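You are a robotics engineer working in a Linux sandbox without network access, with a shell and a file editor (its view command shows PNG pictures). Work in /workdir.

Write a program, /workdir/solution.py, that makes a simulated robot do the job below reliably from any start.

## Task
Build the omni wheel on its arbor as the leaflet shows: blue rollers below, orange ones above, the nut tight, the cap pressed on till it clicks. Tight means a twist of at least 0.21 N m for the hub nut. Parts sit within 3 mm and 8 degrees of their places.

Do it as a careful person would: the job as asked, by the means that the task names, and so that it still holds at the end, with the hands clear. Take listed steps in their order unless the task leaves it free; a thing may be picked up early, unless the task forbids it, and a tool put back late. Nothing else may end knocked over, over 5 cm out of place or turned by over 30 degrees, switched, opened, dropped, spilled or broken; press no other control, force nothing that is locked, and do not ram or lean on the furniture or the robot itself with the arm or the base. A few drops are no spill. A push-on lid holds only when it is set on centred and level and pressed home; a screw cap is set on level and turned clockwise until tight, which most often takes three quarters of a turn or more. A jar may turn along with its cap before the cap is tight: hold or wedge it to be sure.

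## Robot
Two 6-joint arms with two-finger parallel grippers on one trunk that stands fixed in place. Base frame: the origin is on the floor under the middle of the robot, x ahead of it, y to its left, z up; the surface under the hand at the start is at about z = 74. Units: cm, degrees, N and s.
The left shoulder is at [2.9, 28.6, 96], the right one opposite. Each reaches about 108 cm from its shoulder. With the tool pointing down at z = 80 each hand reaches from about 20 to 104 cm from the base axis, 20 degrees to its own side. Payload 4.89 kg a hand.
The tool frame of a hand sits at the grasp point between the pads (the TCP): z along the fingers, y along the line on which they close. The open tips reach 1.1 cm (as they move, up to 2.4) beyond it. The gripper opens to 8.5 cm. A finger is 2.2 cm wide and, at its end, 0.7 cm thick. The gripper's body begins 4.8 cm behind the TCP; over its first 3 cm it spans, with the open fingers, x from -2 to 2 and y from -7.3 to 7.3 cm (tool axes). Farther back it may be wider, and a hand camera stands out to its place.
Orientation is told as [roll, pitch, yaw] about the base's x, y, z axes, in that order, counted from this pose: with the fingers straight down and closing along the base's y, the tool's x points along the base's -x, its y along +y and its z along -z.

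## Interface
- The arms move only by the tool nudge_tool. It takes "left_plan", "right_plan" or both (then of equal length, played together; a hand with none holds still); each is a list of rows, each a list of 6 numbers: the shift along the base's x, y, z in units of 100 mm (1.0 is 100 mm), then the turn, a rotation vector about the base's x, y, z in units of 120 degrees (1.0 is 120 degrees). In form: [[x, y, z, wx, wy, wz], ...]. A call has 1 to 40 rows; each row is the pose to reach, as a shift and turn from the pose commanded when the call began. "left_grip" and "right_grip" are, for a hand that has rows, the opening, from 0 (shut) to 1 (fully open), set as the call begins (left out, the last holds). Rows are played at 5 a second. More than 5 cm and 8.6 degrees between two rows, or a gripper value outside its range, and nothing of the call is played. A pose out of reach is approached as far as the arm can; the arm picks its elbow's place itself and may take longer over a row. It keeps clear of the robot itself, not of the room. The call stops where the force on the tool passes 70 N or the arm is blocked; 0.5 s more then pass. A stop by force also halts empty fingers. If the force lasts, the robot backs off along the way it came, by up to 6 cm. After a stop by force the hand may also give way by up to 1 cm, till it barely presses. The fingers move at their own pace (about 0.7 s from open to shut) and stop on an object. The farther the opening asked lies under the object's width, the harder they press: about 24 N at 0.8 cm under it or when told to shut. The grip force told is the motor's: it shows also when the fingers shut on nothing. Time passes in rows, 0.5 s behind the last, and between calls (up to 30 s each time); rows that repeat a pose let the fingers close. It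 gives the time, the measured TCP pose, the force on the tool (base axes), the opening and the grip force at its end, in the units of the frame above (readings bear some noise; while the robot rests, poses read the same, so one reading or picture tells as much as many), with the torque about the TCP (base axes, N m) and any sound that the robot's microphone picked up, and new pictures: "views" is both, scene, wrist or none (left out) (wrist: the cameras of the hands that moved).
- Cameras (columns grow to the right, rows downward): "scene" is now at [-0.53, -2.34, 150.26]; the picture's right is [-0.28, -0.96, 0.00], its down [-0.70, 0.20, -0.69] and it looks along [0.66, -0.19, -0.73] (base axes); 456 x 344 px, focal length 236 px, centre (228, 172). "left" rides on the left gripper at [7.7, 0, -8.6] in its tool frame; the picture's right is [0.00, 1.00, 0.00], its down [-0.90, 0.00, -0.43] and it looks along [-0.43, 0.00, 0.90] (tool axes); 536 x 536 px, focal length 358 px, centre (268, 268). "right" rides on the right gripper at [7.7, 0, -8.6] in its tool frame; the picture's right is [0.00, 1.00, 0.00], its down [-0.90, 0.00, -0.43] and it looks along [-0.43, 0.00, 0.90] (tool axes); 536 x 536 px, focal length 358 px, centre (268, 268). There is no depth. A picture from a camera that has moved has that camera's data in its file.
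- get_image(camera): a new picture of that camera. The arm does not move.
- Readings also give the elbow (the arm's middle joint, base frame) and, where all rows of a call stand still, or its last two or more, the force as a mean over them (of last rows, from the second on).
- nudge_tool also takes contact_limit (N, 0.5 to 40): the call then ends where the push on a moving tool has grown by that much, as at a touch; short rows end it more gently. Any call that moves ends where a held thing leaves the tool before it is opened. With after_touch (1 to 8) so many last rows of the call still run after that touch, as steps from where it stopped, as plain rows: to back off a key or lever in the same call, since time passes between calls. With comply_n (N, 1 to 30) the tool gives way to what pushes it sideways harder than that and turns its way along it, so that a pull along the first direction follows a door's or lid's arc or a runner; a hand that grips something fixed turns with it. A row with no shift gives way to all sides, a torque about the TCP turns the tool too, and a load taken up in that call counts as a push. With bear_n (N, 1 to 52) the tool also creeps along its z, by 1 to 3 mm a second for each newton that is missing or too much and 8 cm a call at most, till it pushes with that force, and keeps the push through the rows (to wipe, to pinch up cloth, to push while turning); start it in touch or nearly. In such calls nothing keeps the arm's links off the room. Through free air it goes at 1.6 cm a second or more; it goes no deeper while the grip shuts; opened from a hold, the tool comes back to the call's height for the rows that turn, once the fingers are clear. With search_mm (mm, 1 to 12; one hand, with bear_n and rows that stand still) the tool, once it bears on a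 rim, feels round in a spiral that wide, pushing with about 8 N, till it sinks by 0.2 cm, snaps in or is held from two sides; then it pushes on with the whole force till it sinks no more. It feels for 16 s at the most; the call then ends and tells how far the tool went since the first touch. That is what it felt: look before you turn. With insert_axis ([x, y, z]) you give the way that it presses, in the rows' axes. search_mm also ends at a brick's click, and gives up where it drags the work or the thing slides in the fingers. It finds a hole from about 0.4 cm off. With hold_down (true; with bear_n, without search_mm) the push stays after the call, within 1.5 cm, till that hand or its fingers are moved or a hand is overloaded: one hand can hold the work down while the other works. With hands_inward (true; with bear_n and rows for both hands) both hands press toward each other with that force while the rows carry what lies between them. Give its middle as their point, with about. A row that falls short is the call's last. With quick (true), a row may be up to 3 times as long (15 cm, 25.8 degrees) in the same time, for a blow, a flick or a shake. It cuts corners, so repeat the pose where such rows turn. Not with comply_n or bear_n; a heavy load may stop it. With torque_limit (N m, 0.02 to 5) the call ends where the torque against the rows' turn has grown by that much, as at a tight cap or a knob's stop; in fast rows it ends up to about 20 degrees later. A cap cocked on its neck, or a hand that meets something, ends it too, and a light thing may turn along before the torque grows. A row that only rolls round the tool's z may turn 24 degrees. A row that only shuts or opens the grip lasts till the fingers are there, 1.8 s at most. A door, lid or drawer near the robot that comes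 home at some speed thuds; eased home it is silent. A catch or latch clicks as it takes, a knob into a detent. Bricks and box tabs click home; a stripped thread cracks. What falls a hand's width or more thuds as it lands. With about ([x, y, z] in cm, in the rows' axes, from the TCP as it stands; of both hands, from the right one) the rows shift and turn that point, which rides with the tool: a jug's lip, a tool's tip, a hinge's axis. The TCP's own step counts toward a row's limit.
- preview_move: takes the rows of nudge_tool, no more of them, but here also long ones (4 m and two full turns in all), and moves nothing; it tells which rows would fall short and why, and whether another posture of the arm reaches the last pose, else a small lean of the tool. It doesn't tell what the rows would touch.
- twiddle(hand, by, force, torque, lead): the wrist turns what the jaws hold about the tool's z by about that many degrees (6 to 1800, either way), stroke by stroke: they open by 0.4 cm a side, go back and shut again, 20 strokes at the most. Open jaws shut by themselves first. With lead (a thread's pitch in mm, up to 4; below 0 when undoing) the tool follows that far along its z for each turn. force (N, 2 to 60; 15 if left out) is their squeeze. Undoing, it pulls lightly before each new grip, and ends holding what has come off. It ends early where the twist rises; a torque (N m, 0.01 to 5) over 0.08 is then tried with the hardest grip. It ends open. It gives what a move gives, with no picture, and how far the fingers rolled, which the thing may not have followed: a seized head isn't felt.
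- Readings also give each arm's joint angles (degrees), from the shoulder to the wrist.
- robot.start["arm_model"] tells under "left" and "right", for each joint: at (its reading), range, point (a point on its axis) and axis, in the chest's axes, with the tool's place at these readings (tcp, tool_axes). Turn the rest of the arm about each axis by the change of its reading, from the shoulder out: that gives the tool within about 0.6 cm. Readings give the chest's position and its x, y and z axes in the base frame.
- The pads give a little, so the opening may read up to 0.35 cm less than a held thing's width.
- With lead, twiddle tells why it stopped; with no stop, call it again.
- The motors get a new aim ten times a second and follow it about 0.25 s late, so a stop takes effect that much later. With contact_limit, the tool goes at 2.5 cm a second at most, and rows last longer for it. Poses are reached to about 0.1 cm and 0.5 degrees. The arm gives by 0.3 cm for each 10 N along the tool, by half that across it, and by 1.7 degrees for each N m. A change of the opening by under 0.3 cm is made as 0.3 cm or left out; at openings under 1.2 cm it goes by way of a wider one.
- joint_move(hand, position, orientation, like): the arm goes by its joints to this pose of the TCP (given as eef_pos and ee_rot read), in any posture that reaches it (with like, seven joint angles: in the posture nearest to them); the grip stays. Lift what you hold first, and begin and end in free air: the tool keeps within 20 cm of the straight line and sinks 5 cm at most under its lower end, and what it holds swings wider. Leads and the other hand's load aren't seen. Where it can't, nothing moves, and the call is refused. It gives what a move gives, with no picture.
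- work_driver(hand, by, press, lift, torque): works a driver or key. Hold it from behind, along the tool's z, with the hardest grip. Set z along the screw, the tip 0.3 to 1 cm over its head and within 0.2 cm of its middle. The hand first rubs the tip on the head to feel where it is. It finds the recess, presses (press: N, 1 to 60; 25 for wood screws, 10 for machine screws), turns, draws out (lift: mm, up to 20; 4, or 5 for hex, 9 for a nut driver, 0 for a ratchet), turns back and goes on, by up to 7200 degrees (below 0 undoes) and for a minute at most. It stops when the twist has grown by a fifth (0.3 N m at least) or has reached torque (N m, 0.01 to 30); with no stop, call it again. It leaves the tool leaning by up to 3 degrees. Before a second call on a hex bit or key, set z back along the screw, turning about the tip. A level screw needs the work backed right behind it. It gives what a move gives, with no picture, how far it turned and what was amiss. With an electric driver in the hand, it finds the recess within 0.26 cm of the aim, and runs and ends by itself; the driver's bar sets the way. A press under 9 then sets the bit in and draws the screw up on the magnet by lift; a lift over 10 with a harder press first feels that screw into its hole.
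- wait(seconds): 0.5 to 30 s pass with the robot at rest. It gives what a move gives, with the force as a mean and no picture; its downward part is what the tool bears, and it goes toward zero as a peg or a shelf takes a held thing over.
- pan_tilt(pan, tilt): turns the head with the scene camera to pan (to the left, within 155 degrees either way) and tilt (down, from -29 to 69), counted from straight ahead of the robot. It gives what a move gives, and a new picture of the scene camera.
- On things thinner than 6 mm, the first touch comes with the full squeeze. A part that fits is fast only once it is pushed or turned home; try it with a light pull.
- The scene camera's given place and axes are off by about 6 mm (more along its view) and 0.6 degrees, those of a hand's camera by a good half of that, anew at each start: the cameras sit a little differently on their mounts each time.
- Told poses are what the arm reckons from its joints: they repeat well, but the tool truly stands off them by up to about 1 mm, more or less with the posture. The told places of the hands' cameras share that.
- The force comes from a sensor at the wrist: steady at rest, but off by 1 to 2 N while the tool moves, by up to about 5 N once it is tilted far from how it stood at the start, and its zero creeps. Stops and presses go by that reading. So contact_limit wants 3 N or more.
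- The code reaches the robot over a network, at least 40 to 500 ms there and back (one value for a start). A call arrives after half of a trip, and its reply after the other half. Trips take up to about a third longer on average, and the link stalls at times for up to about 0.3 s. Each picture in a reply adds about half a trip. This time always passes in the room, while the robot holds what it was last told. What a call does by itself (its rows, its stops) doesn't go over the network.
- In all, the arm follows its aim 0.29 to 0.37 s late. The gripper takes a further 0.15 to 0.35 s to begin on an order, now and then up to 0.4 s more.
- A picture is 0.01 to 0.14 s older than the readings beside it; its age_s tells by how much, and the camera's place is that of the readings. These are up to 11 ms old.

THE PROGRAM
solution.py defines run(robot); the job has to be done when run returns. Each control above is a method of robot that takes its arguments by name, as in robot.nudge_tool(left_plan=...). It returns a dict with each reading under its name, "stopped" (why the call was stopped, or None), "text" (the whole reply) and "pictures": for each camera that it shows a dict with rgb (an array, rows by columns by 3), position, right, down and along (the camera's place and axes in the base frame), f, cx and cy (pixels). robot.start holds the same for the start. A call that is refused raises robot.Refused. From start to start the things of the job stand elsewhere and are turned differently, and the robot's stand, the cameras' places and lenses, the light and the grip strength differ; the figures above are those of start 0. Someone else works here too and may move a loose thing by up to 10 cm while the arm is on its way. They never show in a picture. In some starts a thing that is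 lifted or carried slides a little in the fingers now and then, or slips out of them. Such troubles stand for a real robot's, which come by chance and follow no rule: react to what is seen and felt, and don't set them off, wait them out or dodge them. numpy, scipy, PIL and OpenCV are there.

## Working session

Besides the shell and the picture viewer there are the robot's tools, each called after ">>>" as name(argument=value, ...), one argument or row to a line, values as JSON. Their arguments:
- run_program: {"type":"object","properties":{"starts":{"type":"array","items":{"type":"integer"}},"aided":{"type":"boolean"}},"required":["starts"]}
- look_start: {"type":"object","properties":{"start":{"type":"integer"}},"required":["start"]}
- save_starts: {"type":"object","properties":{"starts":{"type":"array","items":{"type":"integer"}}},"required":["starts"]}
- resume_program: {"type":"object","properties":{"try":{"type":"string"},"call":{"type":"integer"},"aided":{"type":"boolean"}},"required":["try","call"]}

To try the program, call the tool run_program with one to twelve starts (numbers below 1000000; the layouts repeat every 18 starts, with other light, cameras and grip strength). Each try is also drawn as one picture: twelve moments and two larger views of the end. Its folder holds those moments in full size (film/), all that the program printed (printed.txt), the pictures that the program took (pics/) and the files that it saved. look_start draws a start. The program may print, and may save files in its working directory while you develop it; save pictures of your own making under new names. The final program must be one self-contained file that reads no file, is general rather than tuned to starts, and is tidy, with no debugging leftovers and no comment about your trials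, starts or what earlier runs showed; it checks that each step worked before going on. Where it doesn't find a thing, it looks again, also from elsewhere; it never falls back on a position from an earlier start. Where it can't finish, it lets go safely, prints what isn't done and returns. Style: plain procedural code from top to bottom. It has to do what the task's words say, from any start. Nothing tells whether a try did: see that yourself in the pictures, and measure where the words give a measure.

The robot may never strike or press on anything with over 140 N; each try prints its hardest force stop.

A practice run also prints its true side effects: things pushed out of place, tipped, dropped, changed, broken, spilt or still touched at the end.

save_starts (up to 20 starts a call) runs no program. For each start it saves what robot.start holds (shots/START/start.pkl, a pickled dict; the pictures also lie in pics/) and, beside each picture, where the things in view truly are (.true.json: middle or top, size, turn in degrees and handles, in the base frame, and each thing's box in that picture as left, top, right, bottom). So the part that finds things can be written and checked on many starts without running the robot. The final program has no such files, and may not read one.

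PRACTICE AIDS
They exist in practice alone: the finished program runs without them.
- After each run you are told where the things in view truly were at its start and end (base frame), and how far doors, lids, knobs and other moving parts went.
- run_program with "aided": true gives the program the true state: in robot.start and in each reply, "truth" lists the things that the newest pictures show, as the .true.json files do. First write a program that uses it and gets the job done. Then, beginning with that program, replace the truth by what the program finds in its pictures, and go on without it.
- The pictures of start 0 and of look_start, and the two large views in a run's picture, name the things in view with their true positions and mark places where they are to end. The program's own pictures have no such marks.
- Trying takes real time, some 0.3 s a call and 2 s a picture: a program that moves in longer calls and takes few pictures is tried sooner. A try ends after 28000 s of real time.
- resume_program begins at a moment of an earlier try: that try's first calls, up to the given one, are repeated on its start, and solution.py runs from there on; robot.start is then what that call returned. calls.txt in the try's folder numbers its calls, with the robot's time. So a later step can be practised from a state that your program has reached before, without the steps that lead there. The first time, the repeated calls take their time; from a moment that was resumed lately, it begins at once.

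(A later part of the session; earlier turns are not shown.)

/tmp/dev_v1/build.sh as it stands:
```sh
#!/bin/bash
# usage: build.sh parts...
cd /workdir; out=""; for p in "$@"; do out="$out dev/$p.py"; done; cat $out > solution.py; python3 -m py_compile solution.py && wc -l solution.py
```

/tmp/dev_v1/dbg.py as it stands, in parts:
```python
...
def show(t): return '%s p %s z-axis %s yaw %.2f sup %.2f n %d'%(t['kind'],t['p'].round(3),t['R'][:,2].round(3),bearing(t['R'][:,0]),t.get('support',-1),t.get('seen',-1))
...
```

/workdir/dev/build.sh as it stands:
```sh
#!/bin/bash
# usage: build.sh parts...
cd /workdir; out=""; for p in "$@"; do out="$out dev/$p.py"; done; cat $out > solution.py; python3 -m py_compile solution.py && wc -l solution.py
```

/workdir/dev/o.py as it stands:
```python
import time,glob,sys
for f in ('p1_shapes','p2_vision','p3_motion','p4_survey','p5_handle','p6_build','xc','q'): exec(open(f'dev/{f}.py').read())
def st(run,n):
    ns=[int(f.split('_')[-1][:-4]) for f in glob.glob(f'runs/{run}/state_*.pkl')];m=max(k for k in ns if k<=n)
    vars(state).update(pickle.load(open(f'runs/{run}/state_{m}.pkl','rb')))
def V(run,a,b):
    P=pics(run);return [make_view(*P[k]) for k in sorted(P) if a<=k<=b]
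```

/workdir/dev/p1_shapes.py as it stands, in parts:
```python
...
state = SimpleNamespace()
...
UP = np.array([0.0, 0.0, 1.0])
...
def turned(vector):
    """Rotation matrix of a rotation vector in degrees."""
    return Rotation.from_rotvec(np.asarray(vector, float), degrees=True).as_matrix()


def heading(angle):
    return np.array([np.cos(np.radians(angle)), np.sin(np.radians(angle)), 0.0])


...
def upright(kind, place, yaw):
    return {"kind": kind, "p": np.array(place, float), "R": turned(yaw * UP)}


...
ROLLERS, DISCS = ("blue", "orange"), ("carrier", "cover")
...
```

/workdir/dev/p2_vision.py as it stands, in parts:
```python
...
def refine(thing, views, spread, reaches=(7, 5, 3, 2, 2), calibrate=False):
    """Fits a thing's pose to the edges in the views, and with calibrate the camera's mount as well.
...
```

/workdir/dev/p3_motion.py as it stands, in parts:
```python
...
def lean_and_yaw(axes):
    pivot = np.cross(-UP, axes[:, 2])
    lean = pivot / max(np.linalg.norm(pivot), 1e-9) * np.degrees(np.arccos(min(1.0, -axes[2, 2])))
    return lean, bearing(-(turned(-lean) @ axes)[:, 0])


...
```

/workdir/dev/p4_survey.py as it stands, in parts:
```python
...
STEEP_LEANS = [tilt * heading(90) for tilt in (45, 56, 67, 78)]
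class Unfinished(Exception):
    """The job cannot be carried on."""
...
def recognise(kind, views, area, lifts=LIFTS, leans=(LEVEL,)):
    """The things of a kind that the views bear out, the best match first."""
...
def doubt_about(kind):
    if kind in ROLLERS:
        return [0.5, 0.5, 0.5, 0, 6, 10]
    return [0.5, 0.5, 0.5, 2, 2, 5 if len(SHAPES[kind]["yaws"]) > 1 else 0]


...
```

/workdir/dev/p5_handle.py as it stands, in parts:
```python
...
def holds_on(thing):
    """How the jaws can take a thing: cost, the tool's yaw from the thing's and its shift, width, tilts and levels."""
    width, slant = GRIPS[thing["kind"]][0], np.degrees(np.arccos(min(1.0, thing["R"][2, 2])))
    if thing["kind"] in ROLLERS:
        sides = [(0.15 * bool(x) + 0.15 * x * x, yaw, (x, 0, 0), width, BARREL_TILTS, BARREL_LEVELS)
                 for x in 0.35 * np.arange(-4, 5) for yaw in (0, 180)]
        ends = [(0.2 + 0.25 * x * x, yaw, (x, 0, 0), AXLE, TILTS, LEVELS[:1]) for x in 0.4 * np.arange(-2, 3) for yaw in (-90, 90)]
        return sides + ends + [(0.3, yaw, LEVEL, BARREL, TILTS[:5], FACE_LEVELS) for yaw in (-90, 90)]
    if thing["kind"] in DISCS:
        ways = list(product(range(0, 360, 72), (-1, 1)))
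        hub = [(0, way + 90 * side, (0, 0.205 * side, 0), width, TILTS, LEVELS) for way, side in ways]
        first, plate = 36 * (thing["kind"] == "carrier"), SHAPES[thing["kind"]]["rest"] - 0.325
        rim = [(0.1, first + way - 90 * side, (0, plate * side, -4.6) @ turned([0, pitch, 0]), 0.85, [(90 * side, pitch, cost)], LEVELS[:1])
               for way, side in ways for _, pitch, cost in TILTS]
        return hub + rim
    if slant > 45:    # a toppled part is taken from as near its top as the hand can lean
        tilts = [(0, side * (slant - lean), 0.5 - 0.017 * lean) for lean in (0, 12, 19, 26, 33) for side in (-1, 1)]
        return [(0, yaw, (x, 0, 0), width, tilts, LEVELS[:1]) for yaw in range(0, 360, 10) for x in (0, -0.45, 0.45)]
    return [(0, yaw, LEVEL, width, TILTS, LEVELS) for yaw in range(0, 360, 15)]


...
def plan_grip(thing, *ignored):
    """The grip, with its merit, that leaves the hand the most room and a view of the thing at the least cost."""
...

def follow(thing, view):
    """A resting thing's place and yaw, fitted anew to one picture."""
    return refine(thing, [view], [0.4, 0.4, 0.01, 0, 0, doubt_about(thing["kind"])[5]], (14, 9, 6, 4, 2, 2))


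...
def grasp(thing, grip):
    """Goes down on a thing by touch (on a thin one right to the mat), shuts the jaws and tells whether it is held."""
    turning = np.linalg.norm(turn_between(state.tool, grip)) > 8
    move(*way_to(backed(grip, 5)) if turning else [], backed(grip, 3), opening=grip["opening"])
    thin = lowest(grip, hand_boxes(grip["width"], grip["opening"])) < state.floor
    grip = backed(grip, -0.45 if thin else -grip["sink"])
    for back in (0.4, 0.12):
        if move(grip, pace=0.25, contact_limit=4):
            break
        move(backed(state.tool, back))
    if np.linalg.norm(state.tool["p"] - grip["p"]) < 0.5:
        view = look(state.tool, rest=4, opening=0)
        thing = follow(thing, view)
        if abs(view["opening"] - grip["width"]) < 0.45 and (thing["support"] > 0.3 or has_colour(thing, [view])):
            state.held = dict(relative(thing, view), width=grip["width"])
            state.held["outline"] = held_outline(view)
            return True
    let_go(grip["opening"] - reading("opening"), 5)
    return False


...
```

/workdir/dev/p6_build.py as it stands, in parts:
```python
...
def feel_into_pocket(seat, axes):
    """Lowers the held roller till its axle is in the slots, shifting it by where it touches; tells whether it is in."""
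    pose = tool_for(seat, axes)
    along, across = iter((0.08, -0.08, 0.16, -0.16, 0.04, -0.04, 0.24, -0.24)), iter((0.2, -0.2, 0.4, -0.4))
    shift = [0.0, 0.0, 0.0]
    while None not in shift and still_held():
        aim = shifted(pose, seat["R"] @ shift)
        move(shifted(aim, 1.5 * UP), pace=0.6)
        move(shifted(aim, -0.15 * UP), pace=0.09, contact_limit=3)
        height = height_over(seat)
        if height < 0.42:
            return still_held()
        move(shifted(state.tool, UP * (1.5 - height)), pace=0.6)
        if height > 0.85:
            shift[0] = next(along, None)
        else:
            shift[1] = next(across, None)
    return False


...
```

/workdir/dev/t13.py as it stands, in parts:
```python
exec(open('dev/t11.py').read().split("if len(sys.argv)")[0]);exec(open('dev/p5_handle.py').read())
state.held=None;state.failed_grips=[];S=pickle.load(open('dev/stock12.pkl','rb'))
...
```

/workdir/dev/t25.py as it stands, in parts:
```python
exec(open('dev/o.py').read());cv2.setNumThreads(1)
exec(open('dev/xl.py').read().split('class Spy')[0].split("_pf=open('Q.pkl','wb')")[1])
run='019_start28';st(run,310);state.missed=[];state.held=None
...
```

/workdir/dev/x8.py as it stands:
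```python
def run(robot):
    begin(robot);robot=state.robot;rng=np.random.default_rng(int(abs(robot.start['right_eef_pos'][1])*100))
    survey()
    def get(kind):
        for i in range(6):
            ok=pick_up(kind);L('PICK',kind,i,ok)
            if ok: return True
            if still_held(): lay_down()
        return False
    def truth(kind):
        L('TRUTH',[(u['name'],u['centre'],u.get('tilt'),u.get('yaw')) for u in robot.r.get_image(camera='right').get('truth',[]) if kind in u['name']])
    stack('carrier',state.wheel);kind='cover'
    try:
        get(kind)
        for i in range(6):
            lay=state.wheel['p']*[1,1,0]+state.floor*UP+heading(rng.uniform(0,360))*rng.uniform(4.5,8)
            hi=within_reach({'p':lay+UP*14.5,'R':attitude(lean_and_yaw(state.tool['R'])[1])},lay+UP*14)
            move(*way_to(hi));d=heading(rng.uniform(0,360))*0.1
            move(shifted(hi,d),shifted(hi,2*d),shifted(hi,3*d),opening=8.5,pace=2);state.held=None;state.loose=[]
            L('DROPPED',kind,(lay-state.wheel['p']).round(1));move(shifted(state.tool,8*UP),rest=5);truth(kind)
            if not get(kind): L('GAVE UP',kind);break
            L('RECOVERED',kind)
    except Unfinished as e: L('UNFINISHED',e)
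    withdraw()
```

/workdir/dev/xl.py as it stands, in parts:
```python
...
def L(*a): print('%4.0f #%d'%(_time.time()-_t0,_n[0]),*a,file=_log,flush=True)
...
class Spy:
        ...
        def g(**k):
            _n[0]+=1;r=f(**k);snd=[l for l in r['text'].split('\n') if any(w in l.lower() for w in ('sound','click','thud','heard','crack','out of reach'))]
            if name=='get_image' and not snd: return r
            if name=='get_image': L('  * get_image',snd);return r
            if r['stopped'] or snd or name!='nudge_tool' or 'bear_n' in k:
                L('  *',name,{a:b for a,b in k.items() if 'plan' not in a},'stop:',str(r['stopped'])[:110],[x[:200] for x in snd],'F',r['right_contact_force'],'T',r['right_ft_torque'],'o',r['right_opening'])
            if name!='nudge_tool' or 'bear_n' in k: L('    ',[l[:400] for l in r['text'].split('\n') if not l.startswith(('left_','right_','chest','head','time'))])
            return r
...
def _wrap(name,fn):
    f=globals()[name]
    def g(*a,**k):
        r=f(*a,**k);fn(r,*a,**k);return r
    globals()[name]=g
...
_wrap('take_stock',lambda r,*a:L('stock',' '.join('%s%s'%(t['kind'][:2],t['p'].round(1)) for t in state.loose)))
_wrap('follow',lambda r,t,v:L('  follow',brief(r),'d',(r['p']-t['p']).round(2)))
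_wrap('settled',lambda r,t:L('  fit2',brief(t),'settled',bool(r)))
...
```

```bash
cd /workdir; python3 - <<'E'
s=open('dev/p5_handle.py').read()
s=s.replace('''        first, plate = 36''','''        hub += [(0.15, way + 90 * side, (np.copysign(0.5, pitch), 0.205 * side, 0), width, [(0, pitch, 0.006 * abs(pitch))], [(0.25, 0)])
                for way, side in ways for pitch in (-45, 45, -55, 55, -65, 65)]
        first, plate = 36''')
s=s.replace('''def follow(thing, view):
    """A resting thing's place and yaw, fitted anew to one picture."""
    return refine(thing, [view], [0.4, 0.4, 0.01, 0, 0, doubt_about(thing["kind"])[5]], (14, 9, 6, 4, 2, 2))''','''def follow(thing, view, turning=True):
    """A resting thing's place and, with turning, its yaw, fitted anew to one picture."""
    return refine(thing, [view], [0.4, 0.4, 0.01, 0, 0, turning * doubt_about(thing["kind"])[5]], (14, 9, 6, 4, 2, 2))''')
s=s.replace('''        thing = follow(thing, view)
        if abs(view''','''        thing = follow(thing, view, turning=thing["kind"] in DISCS)
        if abs(view''')
open('dev/p5_handle.py','w').write(s)
s=open('dev/p6_build.py').read()
s=s.replace("iter((0.2, -0.2, 0.4, -0.4))","iter((0.1, -0.1, 0.22, -0.22, 0.4, -0.4))")
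open('dev/p6_build.py','w').write(s)
s=open('dev/xl.py').read()
s=s.replace("_wrap('follow',lambda r,t,v:","_wrap('follow',lambda r,t,v,**k:")
open('dev/xl.py','w').write(s)
E
cat > dev/t29.py <<'E'
exec(open('dev/o.py').read());cv2.setNumThreads(1)
st('025_start67',259);state.held=None
views=V('025_start67',261,273);R=[]
for way in (0,18,36):
    beside=dict(upright('cover',state.wheel['p']+7*heading(way),way),half=(2,2.4));R+=recognise('cover',views,beside,[0.0],STEEP_LEANS)
t=R[0];print(show(t));state.loose=[u for u in state.loose if u['kind']!='cover']
def desc(g,t):
    if 'p' not in g: return 'none'
    l,y=lean_and_yaw(g['R']);return 'm%.2f w%.1f lean%.0f rel%.0f'%(g['merit'],g['width'],np.linalg.norm(l),np.degrees(np.arccos(-g['R'][:,2]@t['R'][:,2])))
print(desc(plan_grip(t),t))
rng=np.random.default_rng(0)
for tilt,dist in ((35,9.0),(45,8.9),(56,8.3),(67,7.6),(76,7.2)):
    out=[]
    for way in (-120,-90,-60,-30,0,30,60,90):
        a=np.radians(tilt);u={'kind':'cover','p':state.wheel['p']*[1,1,0]+dist*heading(way)+UP*(state.floor+1.55*np.cos(a)+5.2*np.sin(a)),'R':turned(tilt*heading(way+90))@turned(UP*rng.uniform(0,72))}
        out.append(desc(plan_grip(u),u))
    print(tilt,' | '.join(out),flush=True)
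E
python3 dev/t29.py
```

```text
cover p [ 89.083 -11.502  78.898] x [ 0.679  0.299 -0.671] z [0.624 0.248 0.741] yaw 23.7 sup 0.87 n 1295 sc 0.17
m-0.24 w3.9 lean12 rel45
35 m0.24 w3.9 lean35 rel0 | m0.24 w3.9 lean35 relnan | m0.24 w3.9 lean35 relnan | m-0.24 w3.9 lean32 rel45 | m-0.23 w3.9 lean22 rel45 | m-0.22 w3.9 lean35 rel45 | m-0.25 w3.9 lean24 rel45 | m0.24 w3.9 lean35 rel0
45 m-0.16 w3.9 lean38 rel10 | m-0.17 w3.9 lean38 rel10 | m-0.14 w3.9 lean36 rel10 | m-0.24 w3.9 lean34 rel45 | m-0.23 w3.9 lean5 rel45 | m-0.23 w3.9 lean32 rel45 | m-0.25 w3.9 lean18 rel45 | m-0.17 w3.9 lean36 rel10
56 m-0.25 w3.9 lean16 rel45 | m-0.25 w3.9 lean32 rel45 | m-0.25 w3.9 lean13 rel45 | m-0.23 w3.9 lean34 rel45 | m-0.31 w3.9 lean13 rel55 | m-0.31 w3.9 lean32 rel55 | m-0.25 w0.8 lean37 rel90 | m-0.26 w3.9 lean22 rel45
67 m-0.01 w0.8 lean28 rel90 | m-0.00 w0.8 lean25 rel90 | m-0.02 w0.8 lean33 rel90 | m-0.02 w0.8 lean24 rel90 | m-0.03 w0.8 lean26 rel90 | m-0.03 w0.8 lean30 rel90 | m-0.01 w0.8 lean34 rel90 | m-0.00 w0.8 lean34 rel90
76 m-0.01 w0.8 lean26 rel90 | m-0.00 w0.8 lean36 rel90 | m-0.01 w0.8 lean17 rel90 | m-0.03 w0.8 lean21 rel90 | m-0.04 w0.8 lean14 rel90 | m-0.02 w0.8 lean14 rel90 | m-0.02 w0.8 lean32 rel90 | m-0.00 w0.8 lean31 rel90/workdir/dev/t29.py:9: RuntimeWarning: invalid value encountered in arccos
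  l,y=lean_and_yaw(g['R']);return 'm%.2f w%.1f lean%.0f rel%.0f'%(g['merit'],g['width'],np.linalg.norm(l),np.degrees(np.arccos(-g['R'][:,2]@t['R'][:,2])))
```

```bash
cd /workdir; python3 - <<'E'
s=open('dev/x8.py').read()
s=s.replace("heading(rng.uniform(0,360))*rng.uniform(4.5,8)","heading(rng.uniform(-70,70))*rng.uniform(5.0,7.5)").replace("for i in range(6):\n            lay","for i in range(3):\n            lay")
s=s.replace("""        L('TRUTH',[(u['name'],u['centre'],u.get('tilt'),u.get('yaw')) for u in robot.r.get_image(camera='right').get('truth',[]) if kind in u['name']])""","""        T=[(u['name'],u['centre'],u.get('tilt'),u.get('yaw')) for u in robot.r.get_image(camera='right').get('truth',[]) if kind in u['name']];L('TRUTH',T)
        if T and (T[0][2] or 0)>100: raise Unfinished('flipped')""").replace("for i in range(6):\n            ok","for i in range(4):\n            ok").replace("UP*14.5","UP*13.5")
open('dev/x8.py','w').write(s)
E
dev/build.sh p1_shapes p2_vision p3_motion p4_survey p5_handle p6_build xc xl x8
```

```text
1315 solution.py
```

>>> run_program(
  starts=[67,59,61,63],
  aided=true,
)

```text
start 67: the program ran to its end; ended at 602 s after 241 calls; force stops 0; side effects: none; picture: runs/026_start67/film.png
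truly, at the start (base frame, cm): middle carrier middle [86.5, 10.4, 75.2], turned 98.0 degrees; wheel cover middle [83.5, -27.6, 75.0], turned -107.0 degrees; blue roller middle [65.7, -13.8, 75.2], turned 150.0 degrees; blue roller middle [61.1, 6.5, 75.2], turned -158.0 degrees; blue roller middle [68.2, 11.9, 75.2], turned -42.0 degrees; blue roller middle [88.0, -4.0, 75.2], turned 161.0 degrees; blue roller middle [62.4, -38.3, 75.2], turned 33.0 degrees; orange roller middle [60.7, 0.5, 75.2], turned 137.0 degrees; orange roller middle [84.0, -39.6, 75.2], turned 51.0 degrees; orange roller middle [60.9, -25.7, 75.2], turned 43.0 degrees; orange roller middle [59.5, -16.2, 75.2], turned -81.0 degrees; orange roller middle [76.6, -40.7, 75.2], turned -60.0 degrees; hub washer middle [61.0, -7.5, 75.5], turned -90.0 degrees; hub nut middle [88.0, -16.7, 74.7], turned -175.0 degrees; hub cap middle [71.8, -15.6, 74.9], turned 81.0 degrees; blade fuse middle [73.5, 30.0, 75.9], turned -90.0 degrees
truly, at the end (base frame, cm): middle carrier middle [80.5, -14.4, 79.3], turned 126.0 degrees; wheel cover middle [82.2, 3.4, 75.0], turned 18.0 degrees; blue roller middle [65.7, -13.8, 75.2], turned 150.0 degrees; blue roller middle [61.1, 6.5, 75.2], turned -158.0 degrees; blue roller middle [68.2, 11.9, 75.2], turned -42.0 degrees; blue roller middle [88.0, -4.0, 75.2], turned 161.0 degrees; orange roller middle [60.7, 0.5, 75.2], turned 137.0 degrees; orange roller middle [59.5, -16.2, 75.2], turned -81.0 degrees; hub washer middle [61.0, -7.5, 75.5], turned -90.0 degrees; hub nut middle [88.0, -16.7, 74.7], turned -175.0 degrees; hub cap middle [71.8, -15.6, 74.9], turned 81.0 degrees; lower carrier middle [80.6, -14.5, 80.1], turned -90.0 degrees; network module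 middle [66.5, 36.5, 75.8], turned -90.0 degrees; cooling fan middle [63.5, 53.5, 77.0], turned -90.0 degrees; processor module middle [73.0, 36.5, 75.8], turned -90.0 degrees; leaflet middle [106.8, -5.5, 87.3], turned -92.0 degrees

start 59: the program ran to its end; ended at 473 s after 175 calls; force stops 0; side effects: none; picture: runs/026_start59/film.png
truly, at the start (base frame, cm): middle carrier middle [84.8, -10.2, 75.2], turned 175.0 degrees; wheel cover middle [85.7, -39.1, 75.0], turned 159.0 degrees; blue roller middle [63.7, -26.6, 75.2], turned 91.0 degrees; blue roller middle [59.4, -7.7, 75.2], turned -146.0 degrees; blue roller middle [75.3, -9.1, 75.2], turned -78.0 degrees; blue roller middle [80.5, -0.3, 75.2], turned 139.0 degrees; blue roller middle [59.0, -27.0, 75.2], turned 6.0 degrees; orange roller middle [60.7, -50.5, 75.2], turned 158.0 degrees; orange roller middle [89.6, -25.1, 75.2], turned -159.0 degrees; orange roller middle [75.1, -38.8, 75.2], turned 120.0 degrees; orange roller middle [61.7, -40.0, 75.2], turned 105.0 degrees; orange roller middle [80.7, -52.7, 75.2], turned 115.0 degrees; hub washer middle [61.0, -17.5, 75.5], turned -90.0 degrees; hub nut middle [60.7, -1.0, 74.7], turned 148.0 degrees; hub cap middle [60.8, -33.8, 74.9], turned -110.0 degrees; network module middle [66.5, 26.5, 75.8], turned -90.0 degrees
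truly, at the end (base frame, cm): middle carrier middle [80.5, -24.4, 79.3], turned -162.0 degrees; wheel cover middle [85.2, -39.4, 75.0], turned -126.0 degrees; blue roller middle [63.7, -26.6, 75.2], turned 91.0 degrees; blue roller middle [59.4, -7.7, 75.2], turned -146.0 degrees; blue roller middle [75.3, -9.1, 75.2], turned -78.0 degrees; blue roller middle [80.5, -0.3, 75.2], turned 139.0 degrees; orange roller middle [89.2, -24.1, 75.2], turned -158.0 degrees; orange roller middle [75.1, -38.8, 75.2], turned 120.0 degrees; orange roller middle [80.7, -52.7, 75.2], turned 115.0 degrees; hub washer middle [61.0, -17.5, 75.5], turned -90.0 degrees; hub nut middle [60.7, -1.0, 74.7], turned 148.0 degrees; cooling fan middle [63.5, 43.5, 77.0], turned -90.0 degrees; lower carrier middle [80.6, -24.5, 80.1], turned -90.0 degrees; network module middle [66.5, 26.5, 75.8], turned -90.0 degrees; leaflet middle [106.3, -20.6, 87.3], turned -94.0 degrees; processor module middle [73.0, 26.5, 75.8], turned -90.0 degrees

start 61: the program ran to its end; ended at 363 s after 163 calls; force stops 0; side effects: none; picture: runs/026_start61/film.png
truly, at the start (base frame, cm): middle carrier middle [77.5, 7.0, 75.2], turned 126.0 degrees; wheel cover middle [79.0, -39.3, 75.0], turned 14.0 degrees; blue roller middle [55.3, -20.4, 75.2], turned 38.0 degrees; blue roller middle [57.6, 11.6, 75.2], turned 157.0 degrees; blue roller middle [85.0, -18.7, 75.2], turned -3.0 degrees; blue roller middle [70.7, -4.1, 75.2], turned 170.0 degrees; blue roller middle [64.2, 13.9, 75.2], turned 68.0 degrees; orange roller middle [82.6, -26.5, 75.2], turned 142.0 degrees; orange roller middle [58.7, 3.3, 75.2], turned 106.0 degrees; orange roller middle [55.9, -35.2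, 75.2], turned 9.0 degrees; orange roller middle [67.9, -30.5, 75.3], turned -20.0 degrees; orange roller middle [54.2, -28.5, 75.2], turned 178.0 degrees; hub washer middle [56.0, -7.5, 75.5], turned -90.0 degrees; hub nut middle [59.1, -2.8, 74.7], turned -130.0 degrees; hub cap middle [83.2, -4.7, 74.9], turned 33.0 degrees; lower carrier middle [75.6, -14.5, 80.1], turned -90.0 degrees
truly, at the end (base frame, cm): middle carrier middle [75.4, -14.4, 79.3], turned 126.0 degrees; wheel cover middle [75.8, 8.0, 75.0], turned 90.0 degrees; blue roller middle [57.6, 11.6, 75.2], turned 157.0 degrees; blue roller middle [84.9, -19.4, 75.2], turned 13.0 degrees; blue roller middle [70.7, -4.1, 75.2], turned 170.0 degrees; blue roller middle [64.2, 13.9, 75.2], turned 68.0 degrees; orange roller middle [82.6, -26.5, 75.2], turned 142.0 degrees; orange roller middle [58.7, 3.3, 75.2], turned 106.0 degrees; hub washer middle [56.0, -7.5, 75.5], turned -90.0 degrees; hub nut middle [59.1, -2.8, 74.7], turned -130.0 degrees; hub cap middle [83.2, -4.7, 74.9], turned 33.0 degrees; lower carrier middle [75.6, -14.4, 80.1], turned -90.0 degrees; blade fuse middle [75.5, 30.0, 75.9], turned -90.0 degrees; arming plug middle [82.5, 30.0, 76.6], turned -90.0 degrees; blade fuse middle [68.5, 30.0, 75.9], turned -90.0 degrees; cooling fan middle [58.5, 53.5, 77.0], turned -90.0 degrees

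start 63: the program ran to its end; ended at 223 s after 101 calls; force stops 0; side effects: none; picture: runs/026_start63/film.png
truly, at the start (base frame, cm): middle carrier middle [71.8, 2.6, 75.2], turned -117.0 degrees; wheel cover middle [71.1, -35.6, 75.0], turned -74.0 degrees; blue roller middle [63.8, 13.7, 75.2], turned 130.0 degrees; blue roller middle [51.8, 13.7, 75.2], turned 49.0 degrees; blue roller middle [57.0, -7.8, 75.7], turned 1.0 degrees; blue roller middle [52.2, -38.3, 75.2], turned 169.0 degrees; blue roller middle [50.8, -0.8, 75.2], turned -122.0 degrees; orange roller middle [51.0, -14.1, 75.2], turned 85.0 degrees; orange roller middle [55.1, -21.2, 75.4], turned -174.0 degrees; orange roller middle [49.3, -32.9, 75.2], turned -162.0 degrees; orange roller middle [58.0, -16.2, 75.4], turned 96.0 degrees; orange roller middle [64.5, -16.6, 75.2], turned 96.0 degrees; hub washer middle [51.0, -7.5, 75.5], turned -90.0 degrees; hub nut middle [49.2, 6.6, 74.7], turned 142.0 degrees; hub cap middle [72.6, -25.2, 74.9], turned 26.0 degrees; blade fuse middle [63.5, 30.0, 75.9], turned -90.0 degrees
truly, at the end (base frame, cm): middle carrier middle [70.5, -14.5, 79.3], turned -90.0 degrees; wheel cover middle [81.6, -15.8, 75.0], turned -120.0 degrees; blue roller middle [63.8, 13.7, 75.2], turned 130.0 degrees; blue roller middle [51.8, 13.7, 75.2], turned 49.0 degrees; blue roller middle [57.0, -7.8, 75.7], turned 1.0 degrees; blue roller middle [50.8, -0.8, 75.2], turned -122.0 degrees; orange roller middle [51.0, -14.1, 75.2], turned 85.0 degrees; orange roller middle [58.0, -16.2, 75.4], turned 96.0 degrees; orange roller middle [64.5, -16.6, 75.2], turned 96.0 degrees; hub washer middle [51.0, -7.5, 75.5], turned -90.0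 degrees; hub nut middle [49.2, 6.6, 74.7], turned 142.0 degrees; hub cap middle [72.6, -25.2, 74.9], turned 26.0 degrees; lower carrier middle [70.6, -14.5, 80.1], turned -90.0 degrees; leaflet middle [96.4, -16.4, 87.3], turned -87.0 degrees; network module middle [56.5, 36.5, 75.8], turned -90.0 degrees; cooling fan middle [53.5, 53.5, 77.0], turned -90.0 degrees
```

```bash
cd /workdir; for r in runs/026*; do echo $r; grep -e TRUTH -e "grasp" -e PICK -e UNF -e GAVE -e "LAY" -e " stock" -e UNCONF $r/log.txt | tail -n +5 | sed -e 's/  */ /g' -e 's/stock.*\(co\[[^]]*\]\).*/stock \1/' -e 's/stock bl.*/stock -/' | cut -c1-150; done
```

```text
runs/026_start59
 133 #62 TRUTH [('wheel cover', [87.1, -28.4, 78.7], 51, 172.0)]
 369 #75 stock co[ 87.6 -28.7 79. ]
 396 #83 grasp True [ 87.85 -29.67 80.93] yaw -24 lean [15. -1.] o5.3 m-0.24 c0.43 open 3.94 held cover [0.56 0.2 1.85] ax [-0.706 -0. -0.708] yaw 155
 396 #83 PICK cover 0 False
 411 #87 LAY DOWN
 426 #95 grasp True [ 85.07 -39.5 77.42] yaw -18 lean [ 0. -0.] o5.3 m0.23 c0.01 open 3.94 held cover [0.01 0.22 1.68] ax [ 0. -0.003 -1. ] yaw 161.9 
 426 #95 PICK cover 1 True
 434 #98 TRUTH [('wheel cover', [86.7, -28.1, 78.9], 56, 177.0)]
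 628 #111 stock co[ 87.2 -28.5 79.3]
 654 #119 grasp True [ 87.69 -29.41 81. ] yaw -21 lean [17. 3.] o5.3 m-0.24 c0.43 open 3.94 held cover [0.51 0.2 1.89] ax [-0.705 0.001 -0.709] yaw 15
 654 #119 PICK cover 0 False
 665 #123 LAY DOWN
 678 #131 grasp True [ 85.05 -39.55 77.42] yaw -17 lean [ 0. -0.] o5.3 m0.23 c0.01 open 3.94 held cover [0. 0.22 1.62] ax [ 0.002 -0.002 -1. ] yaw 161
 678 #131 PICK cover 1 True
 685 #134 TRUTH [('wheel cover', [82.7, -30.8, 79.1], 60, -162.0)]
 822 #147 stock co[ 82.9 -31.4 79.4]
 853 #155 grasp True [ 82.78 -32.51 81.03] yaw -61 lean [20. -7.] o5.3 m-0.26 c0.44 open 3.94 held cover [0.53 0.19 1.84] ax [-0.709 -0.001 -0.705] ya
 853 #155 PICK cover 0 False
 869 #159 LAY DOWN
 885 #167 grasp True [ 85.03 -39.48 77.42] yaw -18 lean [ 0. -0.] o5.3 m0.23 c0.01 open 3.94 held cover [-0.03 0.22 1.66] ax [ 0.002 -0.001 -1. ] yaw 
 885 #167 PICK cover 1 True
 896 #171 LAY DOWN
runs/026_start61
 126 #62 TRUTH [('wheel cover', [78.8, -20.5, 79.0], 58, 19.0)]
 356 #75 stock co[ 78.9 -21. 79.5]
 381 #83 grasp True [ 79.35 -21.8 81.27] yaw -83 lean [ 9. 18.] o5.3 m-0.25 c0.45 open 3.92 held cover [0.48 0.18 1.92] ax [-0.708 -0. -0.706] yaw 90.
 381 #83 PICK cover 0 False
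 394 #87 LAY DOWN
 408 #95 grasp True [73.9 7.93 77.37] yaw -17 lean [0. 0.] o5.3 m0.23 c0.01 open 3.92 held cover [0.01 0.19 1.68] ax [ 0.001 -0.002 -1. ] yaw 90.2 s0.
 408 #95 PICK cover 1 True
 418 #98 TRUTH [('wheel cover', [85.0, -17.7, 76.5], 17, 69.0)]
 437 #111 stock co[ 84.8 -17.3 77.1]
 451 #119 grasp True [ 84.84 -16.6 78.73] yaw -2 lean [-17. 1.] o5.3 m0.24 c0.00 open 3.92 held cover [ 0.01 -0.23 1.66] ax [ 0.001 0.004 -1. ] yaw 12
 451 #119 PICK cover 0 True
 459 #122 TRUTH [('wheel cover', [79.3, -20.4, 79.0], 57, 45.0)]
 650 #135 stock co[ 79.3 -20.9 79.4]
 673 #143 grasp True [ 79.04 -22.07 81.03] yaw -56 lean [ 19. -12.] o5.3 m-0.26 c0.44 open 3.92 held cover [0.48 0.17 1.92] ax [-0.71 -0.003 -0.704] y
 673 #143 PICK cover 0 False
 685 #147 LAY DOWN
 697 #155 grasp True [73.9 8.33 77.38] yaw 18 lean [ 0. -0.] o5.3 m0.23 c0.01 open 3.92 held cover [ 0. -0.23 1.67] ax [ 0.001 -0.003 -1. ] yaw -161.9
 697 #155 PICK cover 1 True
 706 #159 LAY DOWN
runs/026_start63
 124 #62 TRUTH [('wheel cover', [73.8, -20.5, 79.1], 58, -77.0)]
 357 #75 stock co[ 74.2 -21.2 79.5]
 380 #83 grasp True [ 74.04 -22.32 81.11] yaw -46 lean [ 24. -12.] o5.3 m-0.25 c0.44 open 3.92 held cover [0.51 0.17 1.89] ax [-0.709 0.001 -0.705] ya
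 380 #83 PICK cover 0 False
 393 #87 LAY DOWN
 408 #95 grasp True [73.6 9.26 77.44] yaw -17 lean [-0. 0.] o5.3 m0.23 c0.01 open 3.92 held cover [0.03 0.19 1.68] ax [ 0. 0.001 -1. ] yaw 162.2 s0.91
 408 #95 PICK cover 1 True
 415 #98 TRUTH [('wheel cover', [81.6, -15.8, 75.0], 180, -120.0)]
 415 #98 UNFINISHED flipped
runs/026_start67
 237 #89 grasp True [ 83.7 -27.93 77.44] yaw 1 lean [-0. -0.] o5.3 m0.24 c0.00 open 3.91 held cover [-0.03 0.2 1.65] ax [-0.003 -0.002 -1. ] yaw 161.9
 237 #89 PICK cover 0 True
 243 #92 TRUTH [('wheel cover', [89.0, -15.7, 78.0], 37, -103.0)]
 442 #105 stock co[ 89.6 -15.9 78.6]
 473 #113 grasp True [ 89.87 -16.27 80.58] yaw 1 lean [ 7. -8.] o5.3 m-0.23 c0.42 open 3.91 held cover [0.51 0.19 1.92] ax [-0.708 -0.005 -0.707] yaw 
 473 #113 PICK cover 0 False
 490 #117 LAY DOWN
 508 #125 grasp True [79.04 9.33 77.5 ] yaw -17 lean [-0. -0.] o5.3 m0.23 c0.01 open 3.91 held cover [0.01 0.2 1.64] ax [-0.001 0. -1. ] yaw 162.0 s0.
 508 #125 PICK cover 1 True
 519 #128 TRUTH [('wheel cover', [82.9, -20.7, 79.2], 59, -141.0)]
 701 #141 stock co[ 83.3 -21.5 79.6]
 725 #149 grasp True [ 83.65 -22.24 81.32] yaw -83 lean [10. 17.] o5.3 m-0.25 c0.45 open 3.91 held cover [0.54 0.2 1.88] ax [-0.707 -0.003 -0.707] yaw
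 725 #149 PICK cover 0 False
 739 #153 LAY DOWN
 751 #161 grasp True [ 86.59 -29.73 77.44] yaw -17 lean [-0. -0.] o5.3 m0.23 c0.01 open 3.91 held cover [0.04 0.2 1.67] ax [ 0.001 0.001 -1. ] yaw 90.
 751 #161 PICK cover 1 True
 758 #164 TRUTH [('wheel cover', [87.2, -13.8, 79.2], 58, -71.0)]
 887 #177 stock co[ 87.9 -14.7 80. ]
 923 #187 grasp False [ 84.67 -13.59 84.78] yaw 89 lean [ -2. -24.] o2.2 m-0.06 c0.14 open 2.28 held None
 923 #187 PICK cover 0 False
1059 #200 stock co[ 87.9 -15. 79.9]
1094 #208 grasp True [ 84.54 -16.99 84.52] yaw -87 lean [ 25. -24.] o2.2 m-0.03 c0.13 open 0.65 held cover [0.72 1.25 6.14] ax [-0.002 1. 0.004] yaw -
1094 #208 PICK cover 1 False
1109 #212 LAY DOWN
1130 #225 stock co[82.8 3.6 75.8]
1144 #233 grasp True [82.74 3.89 77.44] yaw 11 lean [ 0. -0.] o5.3 m0.24 c0.00 open 3.91 held cover [-0.04 -0.21 1.63] ax [-0.004 -0.003 -1. ] yaw 126
1144 #233 PICK cover 2 True
1157 #237 LAY DOWN
```

```bash
cd /workdir; dev/build.sh p1_shapes p2_vision p3_motion p4_survey p5_handle p6_build; awk 'length>120{c++} length>128{print FILENAME":"FNR": "length} END{print c}' dev/p[1-6]*.py; python3 -m pyflakes solution.py 2>&1 | head; python3 - <<'E'
import re,ast
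s=open('/workdir/solution.py').read();t=ast.parse(s)
names=[n.name for n in t.body if isinstance(n,(ast.FunctionDef,ast.ClassDef))]
for n in t.body:
    if isinstance(n,ast.Assign):
        for x in ast.walk(n.targets[0]):
            if isinstance(x,ast.Name): names.append(x.id)
print([n for n in names if len(re.findall(r'\b'+n+r'\b',s))<2])
print([n.name for n in t.body if isinstance(n,ast.FunctionDef) and not ast.get_docstring(n)])
E
```

```text
1214 solution.py
dev/p1_shapes.py:141: 135
dev/p2_vision.py:262: 139
dev/p3_motion.py:102: 130
dev/p4_survey.py:17: 130
dev/p5_handle.py:95: 131
dev/p5_handle.py:100: 137
dev/p5_handle.py:103: 140
dev/p5_handle.py:117: 130
dev/p5_handle.py:165: 137
dev/p5_handle.py:256: 133
39
python3.13: No module named pyflakes
[]
['heading', 'bearing', 'wrapped', 'spun', 'ring', 'pentagon', 'block', 'upright', 'placed', 'relative', 'absolute', 'apart', 'star', 'height_in', 'project', 'sample', 'confirmed', 'silhouette', 'lean_and_yaw', 'shifted', 'turn_between', 'reading', 'read_pose', 'doubt_about', 'trace_mat', 'others', 'clearance', 'lowest', 'raised', 'backed', 'height_over', 'fit_roller', 'screw_on_nut', 'run']
```

```bash
cd /workdir; awk 'length>120{print FILENAME":"FNR": "$0}' dev/p[1-6]*.py | sed 's/^dev\///'
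```

```text
p1_shapes.py:141:     return dict(shape, points=samples[:, :3], tangents=samples[:, 3:6], low=low, faces=faces, cloud=np.vstack([faces, samples[:, :3]]))
p1_shapes.py:155:     return dict(barrel, hull=barrel["hull"][:, ::-1], faces=barrel["faces"][:, ::-1], cloud=cloud, yaws=range(0, 180, 12))
p1_shapes.py:164:     "carrier": prism_shape([(star(0), -DECK, 0.65 - DECK)] + roller_deck(36, 0.65 - DECK), DECK, "dark", BORE, yaws=FIFTH),
p2_vision.py:29:               [(0.8, gap + 0.7, tip - 0.7), (0.8, gap + 1.4, tip - 0.7), (0.8, gap + 0.7, tip - 4), (0.8, gap + 1.4, tip - 4)],
p2_vision.py:32:     return [np.array([(s * x, side * y, z) for x, y, z in piece for s in (-1, 1)]) for piece in pieces for side in (-1, 1)]
p2_vision.py:122:     channels = rgb @ np.array([[0.33, 1, 0], [0.33, -1, 0.8], [0.33, 0, -0.8]]) * [0.4 if "hull" in shape else 1.2, 1, 1]
p2_vision.py:140:     spread holds the doubt about the given pose along and about the thing's own axes. The result's "support" is the share
p2_vision.py:185:     clear, right = (np.hstack([sample(mask(view, name), project(view, placed(shape["faces"], thing))) for view in views])
p2_vision.py:231:     """Points and weights that match a thing with the given axes: its footprint if it has a colour, else its upper edges."""
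p2_vision.py:253:         cells, levels = np.clip(np.round(points[:, :2] / GRID).astype(int) + size, 0, 2 * size), np.round(points[:, 2] / 0.8)
p2_vision.py:262:                 score += sum(cv2.filter2D(field, -1, part) for field, part in zip(fields[layer], (kernel.real, kernel.imag)) if part.any())
p3_motion.py:57:     return {"p": reading("eef_pos"), "R": Rotation.from_euler("xyz", reading("ee_rot"), degrees=True).as_matrix() @ DOWN}
p3_motion.py:102:     state.tool = {"p": view["p"] - 0.75 * np.clip(drift, -0.15, 0.15), "R": turned(-0.75 * np.clip(twist, -0.4, 0.4)) @ view["R"]}
p3_motion.py:109:     return within_reach({"p": target - axes @ (MOUNT_PLACE + distance * np.array([-0.28, 0.0, 0.96])), "R": axes}, target)
p4_survey.py:17:     count, labels, stats, _ = cv2.connectedComponentsWithStats(cv2.morphologyEx(np.uint8(green), cv2.MORPH_OPEN, np.ones((3, 3))))
p4_survey.py:46:     move(within_reach(shifted(state.tool, UP * max(0, state.floor + 17 - state.tool["p"][2])), state.tool["p"]), opening=8.5)
p4_survey.py:73:     """Looks at the lower carrier from all round and fits its pose and the camera's mount, the least turned views first."""
p4_survey.py:104:     """Notes where the loose parts lie: on the mat or up to margin beside it, else on the wheel, else leaning on something."""
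p4_survey.py:114:                 found += recognise(kind, views, bench, [0.0], LEANS) + recognise(kind, views, on_wheel, heights[:8], LEANS)
p4_survey.py:130:     state.fixtures = [upright(kind, [*thing["p"][:2], state.floor], bearing(state.mat["R"][:, 0])) for kind, thing in under]
p5_handle.py:95:         ends = [(0.2 + 0.25 * x * x, yaw, (x, 0, 0), AXLE, TILTS, LEVELS[:1]) for x in 0.4 * np.arange(-2, 3) for yaw in (-90, 90)]
p5_handle.py:100:         hub += [(0.15, way + 90 * side, (np.copysign(0.5, pitch), 0.205 * side, 0), width, [(0, pitch, 0.006 * abs(pitch))], [(0.25, 0)])
p5_handle.py:103:         rim = [(0.1, first + way - 90 * side, (0, plate * side, -4.6) @ turned([0, pitch, 0]), 0.85, [(90 * side, pitch, cost)], LEVELS[:1])
p5_handle.py:117:             grip = backed({"p": thing["p"] + axes @ shift, "R": axes, "width": width}, tip_depth(width) - GRIPS[thing["kind"]][1])
p5_handle.py:122:                     yield dict(backed(grip, higher), opening=width + 1.4 - closer, cost=total, sink=max(0, higher - HIGHEST))
p5_handle.py:128:     points = np.vstack([obstacles(thing, thing, *ignored), placed(own[np.linalg.norm(own[:, :2], axis=1) > 2.4], thing)])
p5_handle.py:131:     best, floor = {"merit": -np.inf}, np.clip(thing["p"][2] - SHAPES[thing["kind"]]["rest"], state.floor - 0.2, state.floor)
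p5_handle.py:136:             failed = sum(apart(grip, old) < 1 and abs(grip["R"][:, 1] @ old["R"][:, 1]) > 0.94 for old in state.failed_grips)
p5_handle.py:137:             merit = room - grip["cost"] - (room < 0.03) - 0.25 * failed - 0.5 * (not in_sight(thing, backed(grip, 5), points))
p5_handle.py:148:     return level if all(spread < state.mat["half"]) and abs(thing["p"] - level["p"])[2] < 0.25 and slope < 0.09 else None
p5_handle.py:165:     best = max(fits, key=lambda fit: fit["support"] + 0.1 * (fit["R"][2, 2] > 0.9) + 0.1 * sum(mouth_votes(fit, view) for view in views))
p5_handle.py:256:     marks = [[-1.5, 0, 0], [1.5, 0, 0]] if seen["kind"] in ROLLERS else [[0, 0, 0]] if len(shape["yaws"]) == 1 else 3 * np.eye(3)[:2]
p5_handle.py:268:     """The tool pose nearest to the given axes that has the held part in the pose of seat, as far as the hand can lean."""
p5_handle.py:290:         room = min(clearance(pose, boxes, near), np.linalg.norm((near - spot)[:, :2], axis=1).min(initial=99) - radius, 2.5)
p6_build.py:8: HEIGHTS = {"carrier": DECK, "cover": 3.65, "washer": 3.95, "nut": 4.95, "cap": 5.78}    # origins over the lower carrier's top
p6_build.py:20:     return refine(deck, [without(view, above + [absolute(state.held, view)])], [0.05, 0.05, 0.005, 0, 0, 0.7], (4, 3, 2, 2))
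p6_build.py:37:     along, across = iter((0.08, -0.08, 0.16, -0.16, 0.04, -0.04, 0.24, -0.24)), iter((0.1, -0.1, 0.22, -0.22, 0.4, -0.4))
p6_build.py:147:     """Screws the held nut on in short runs, with the open jaws set low round it after each; tells whether it came tight."""
p6_build.py:171:     """Sets the cap on the stud and presses it with the shut finger tips, which cannot pull it off again, till it clicks."""
```

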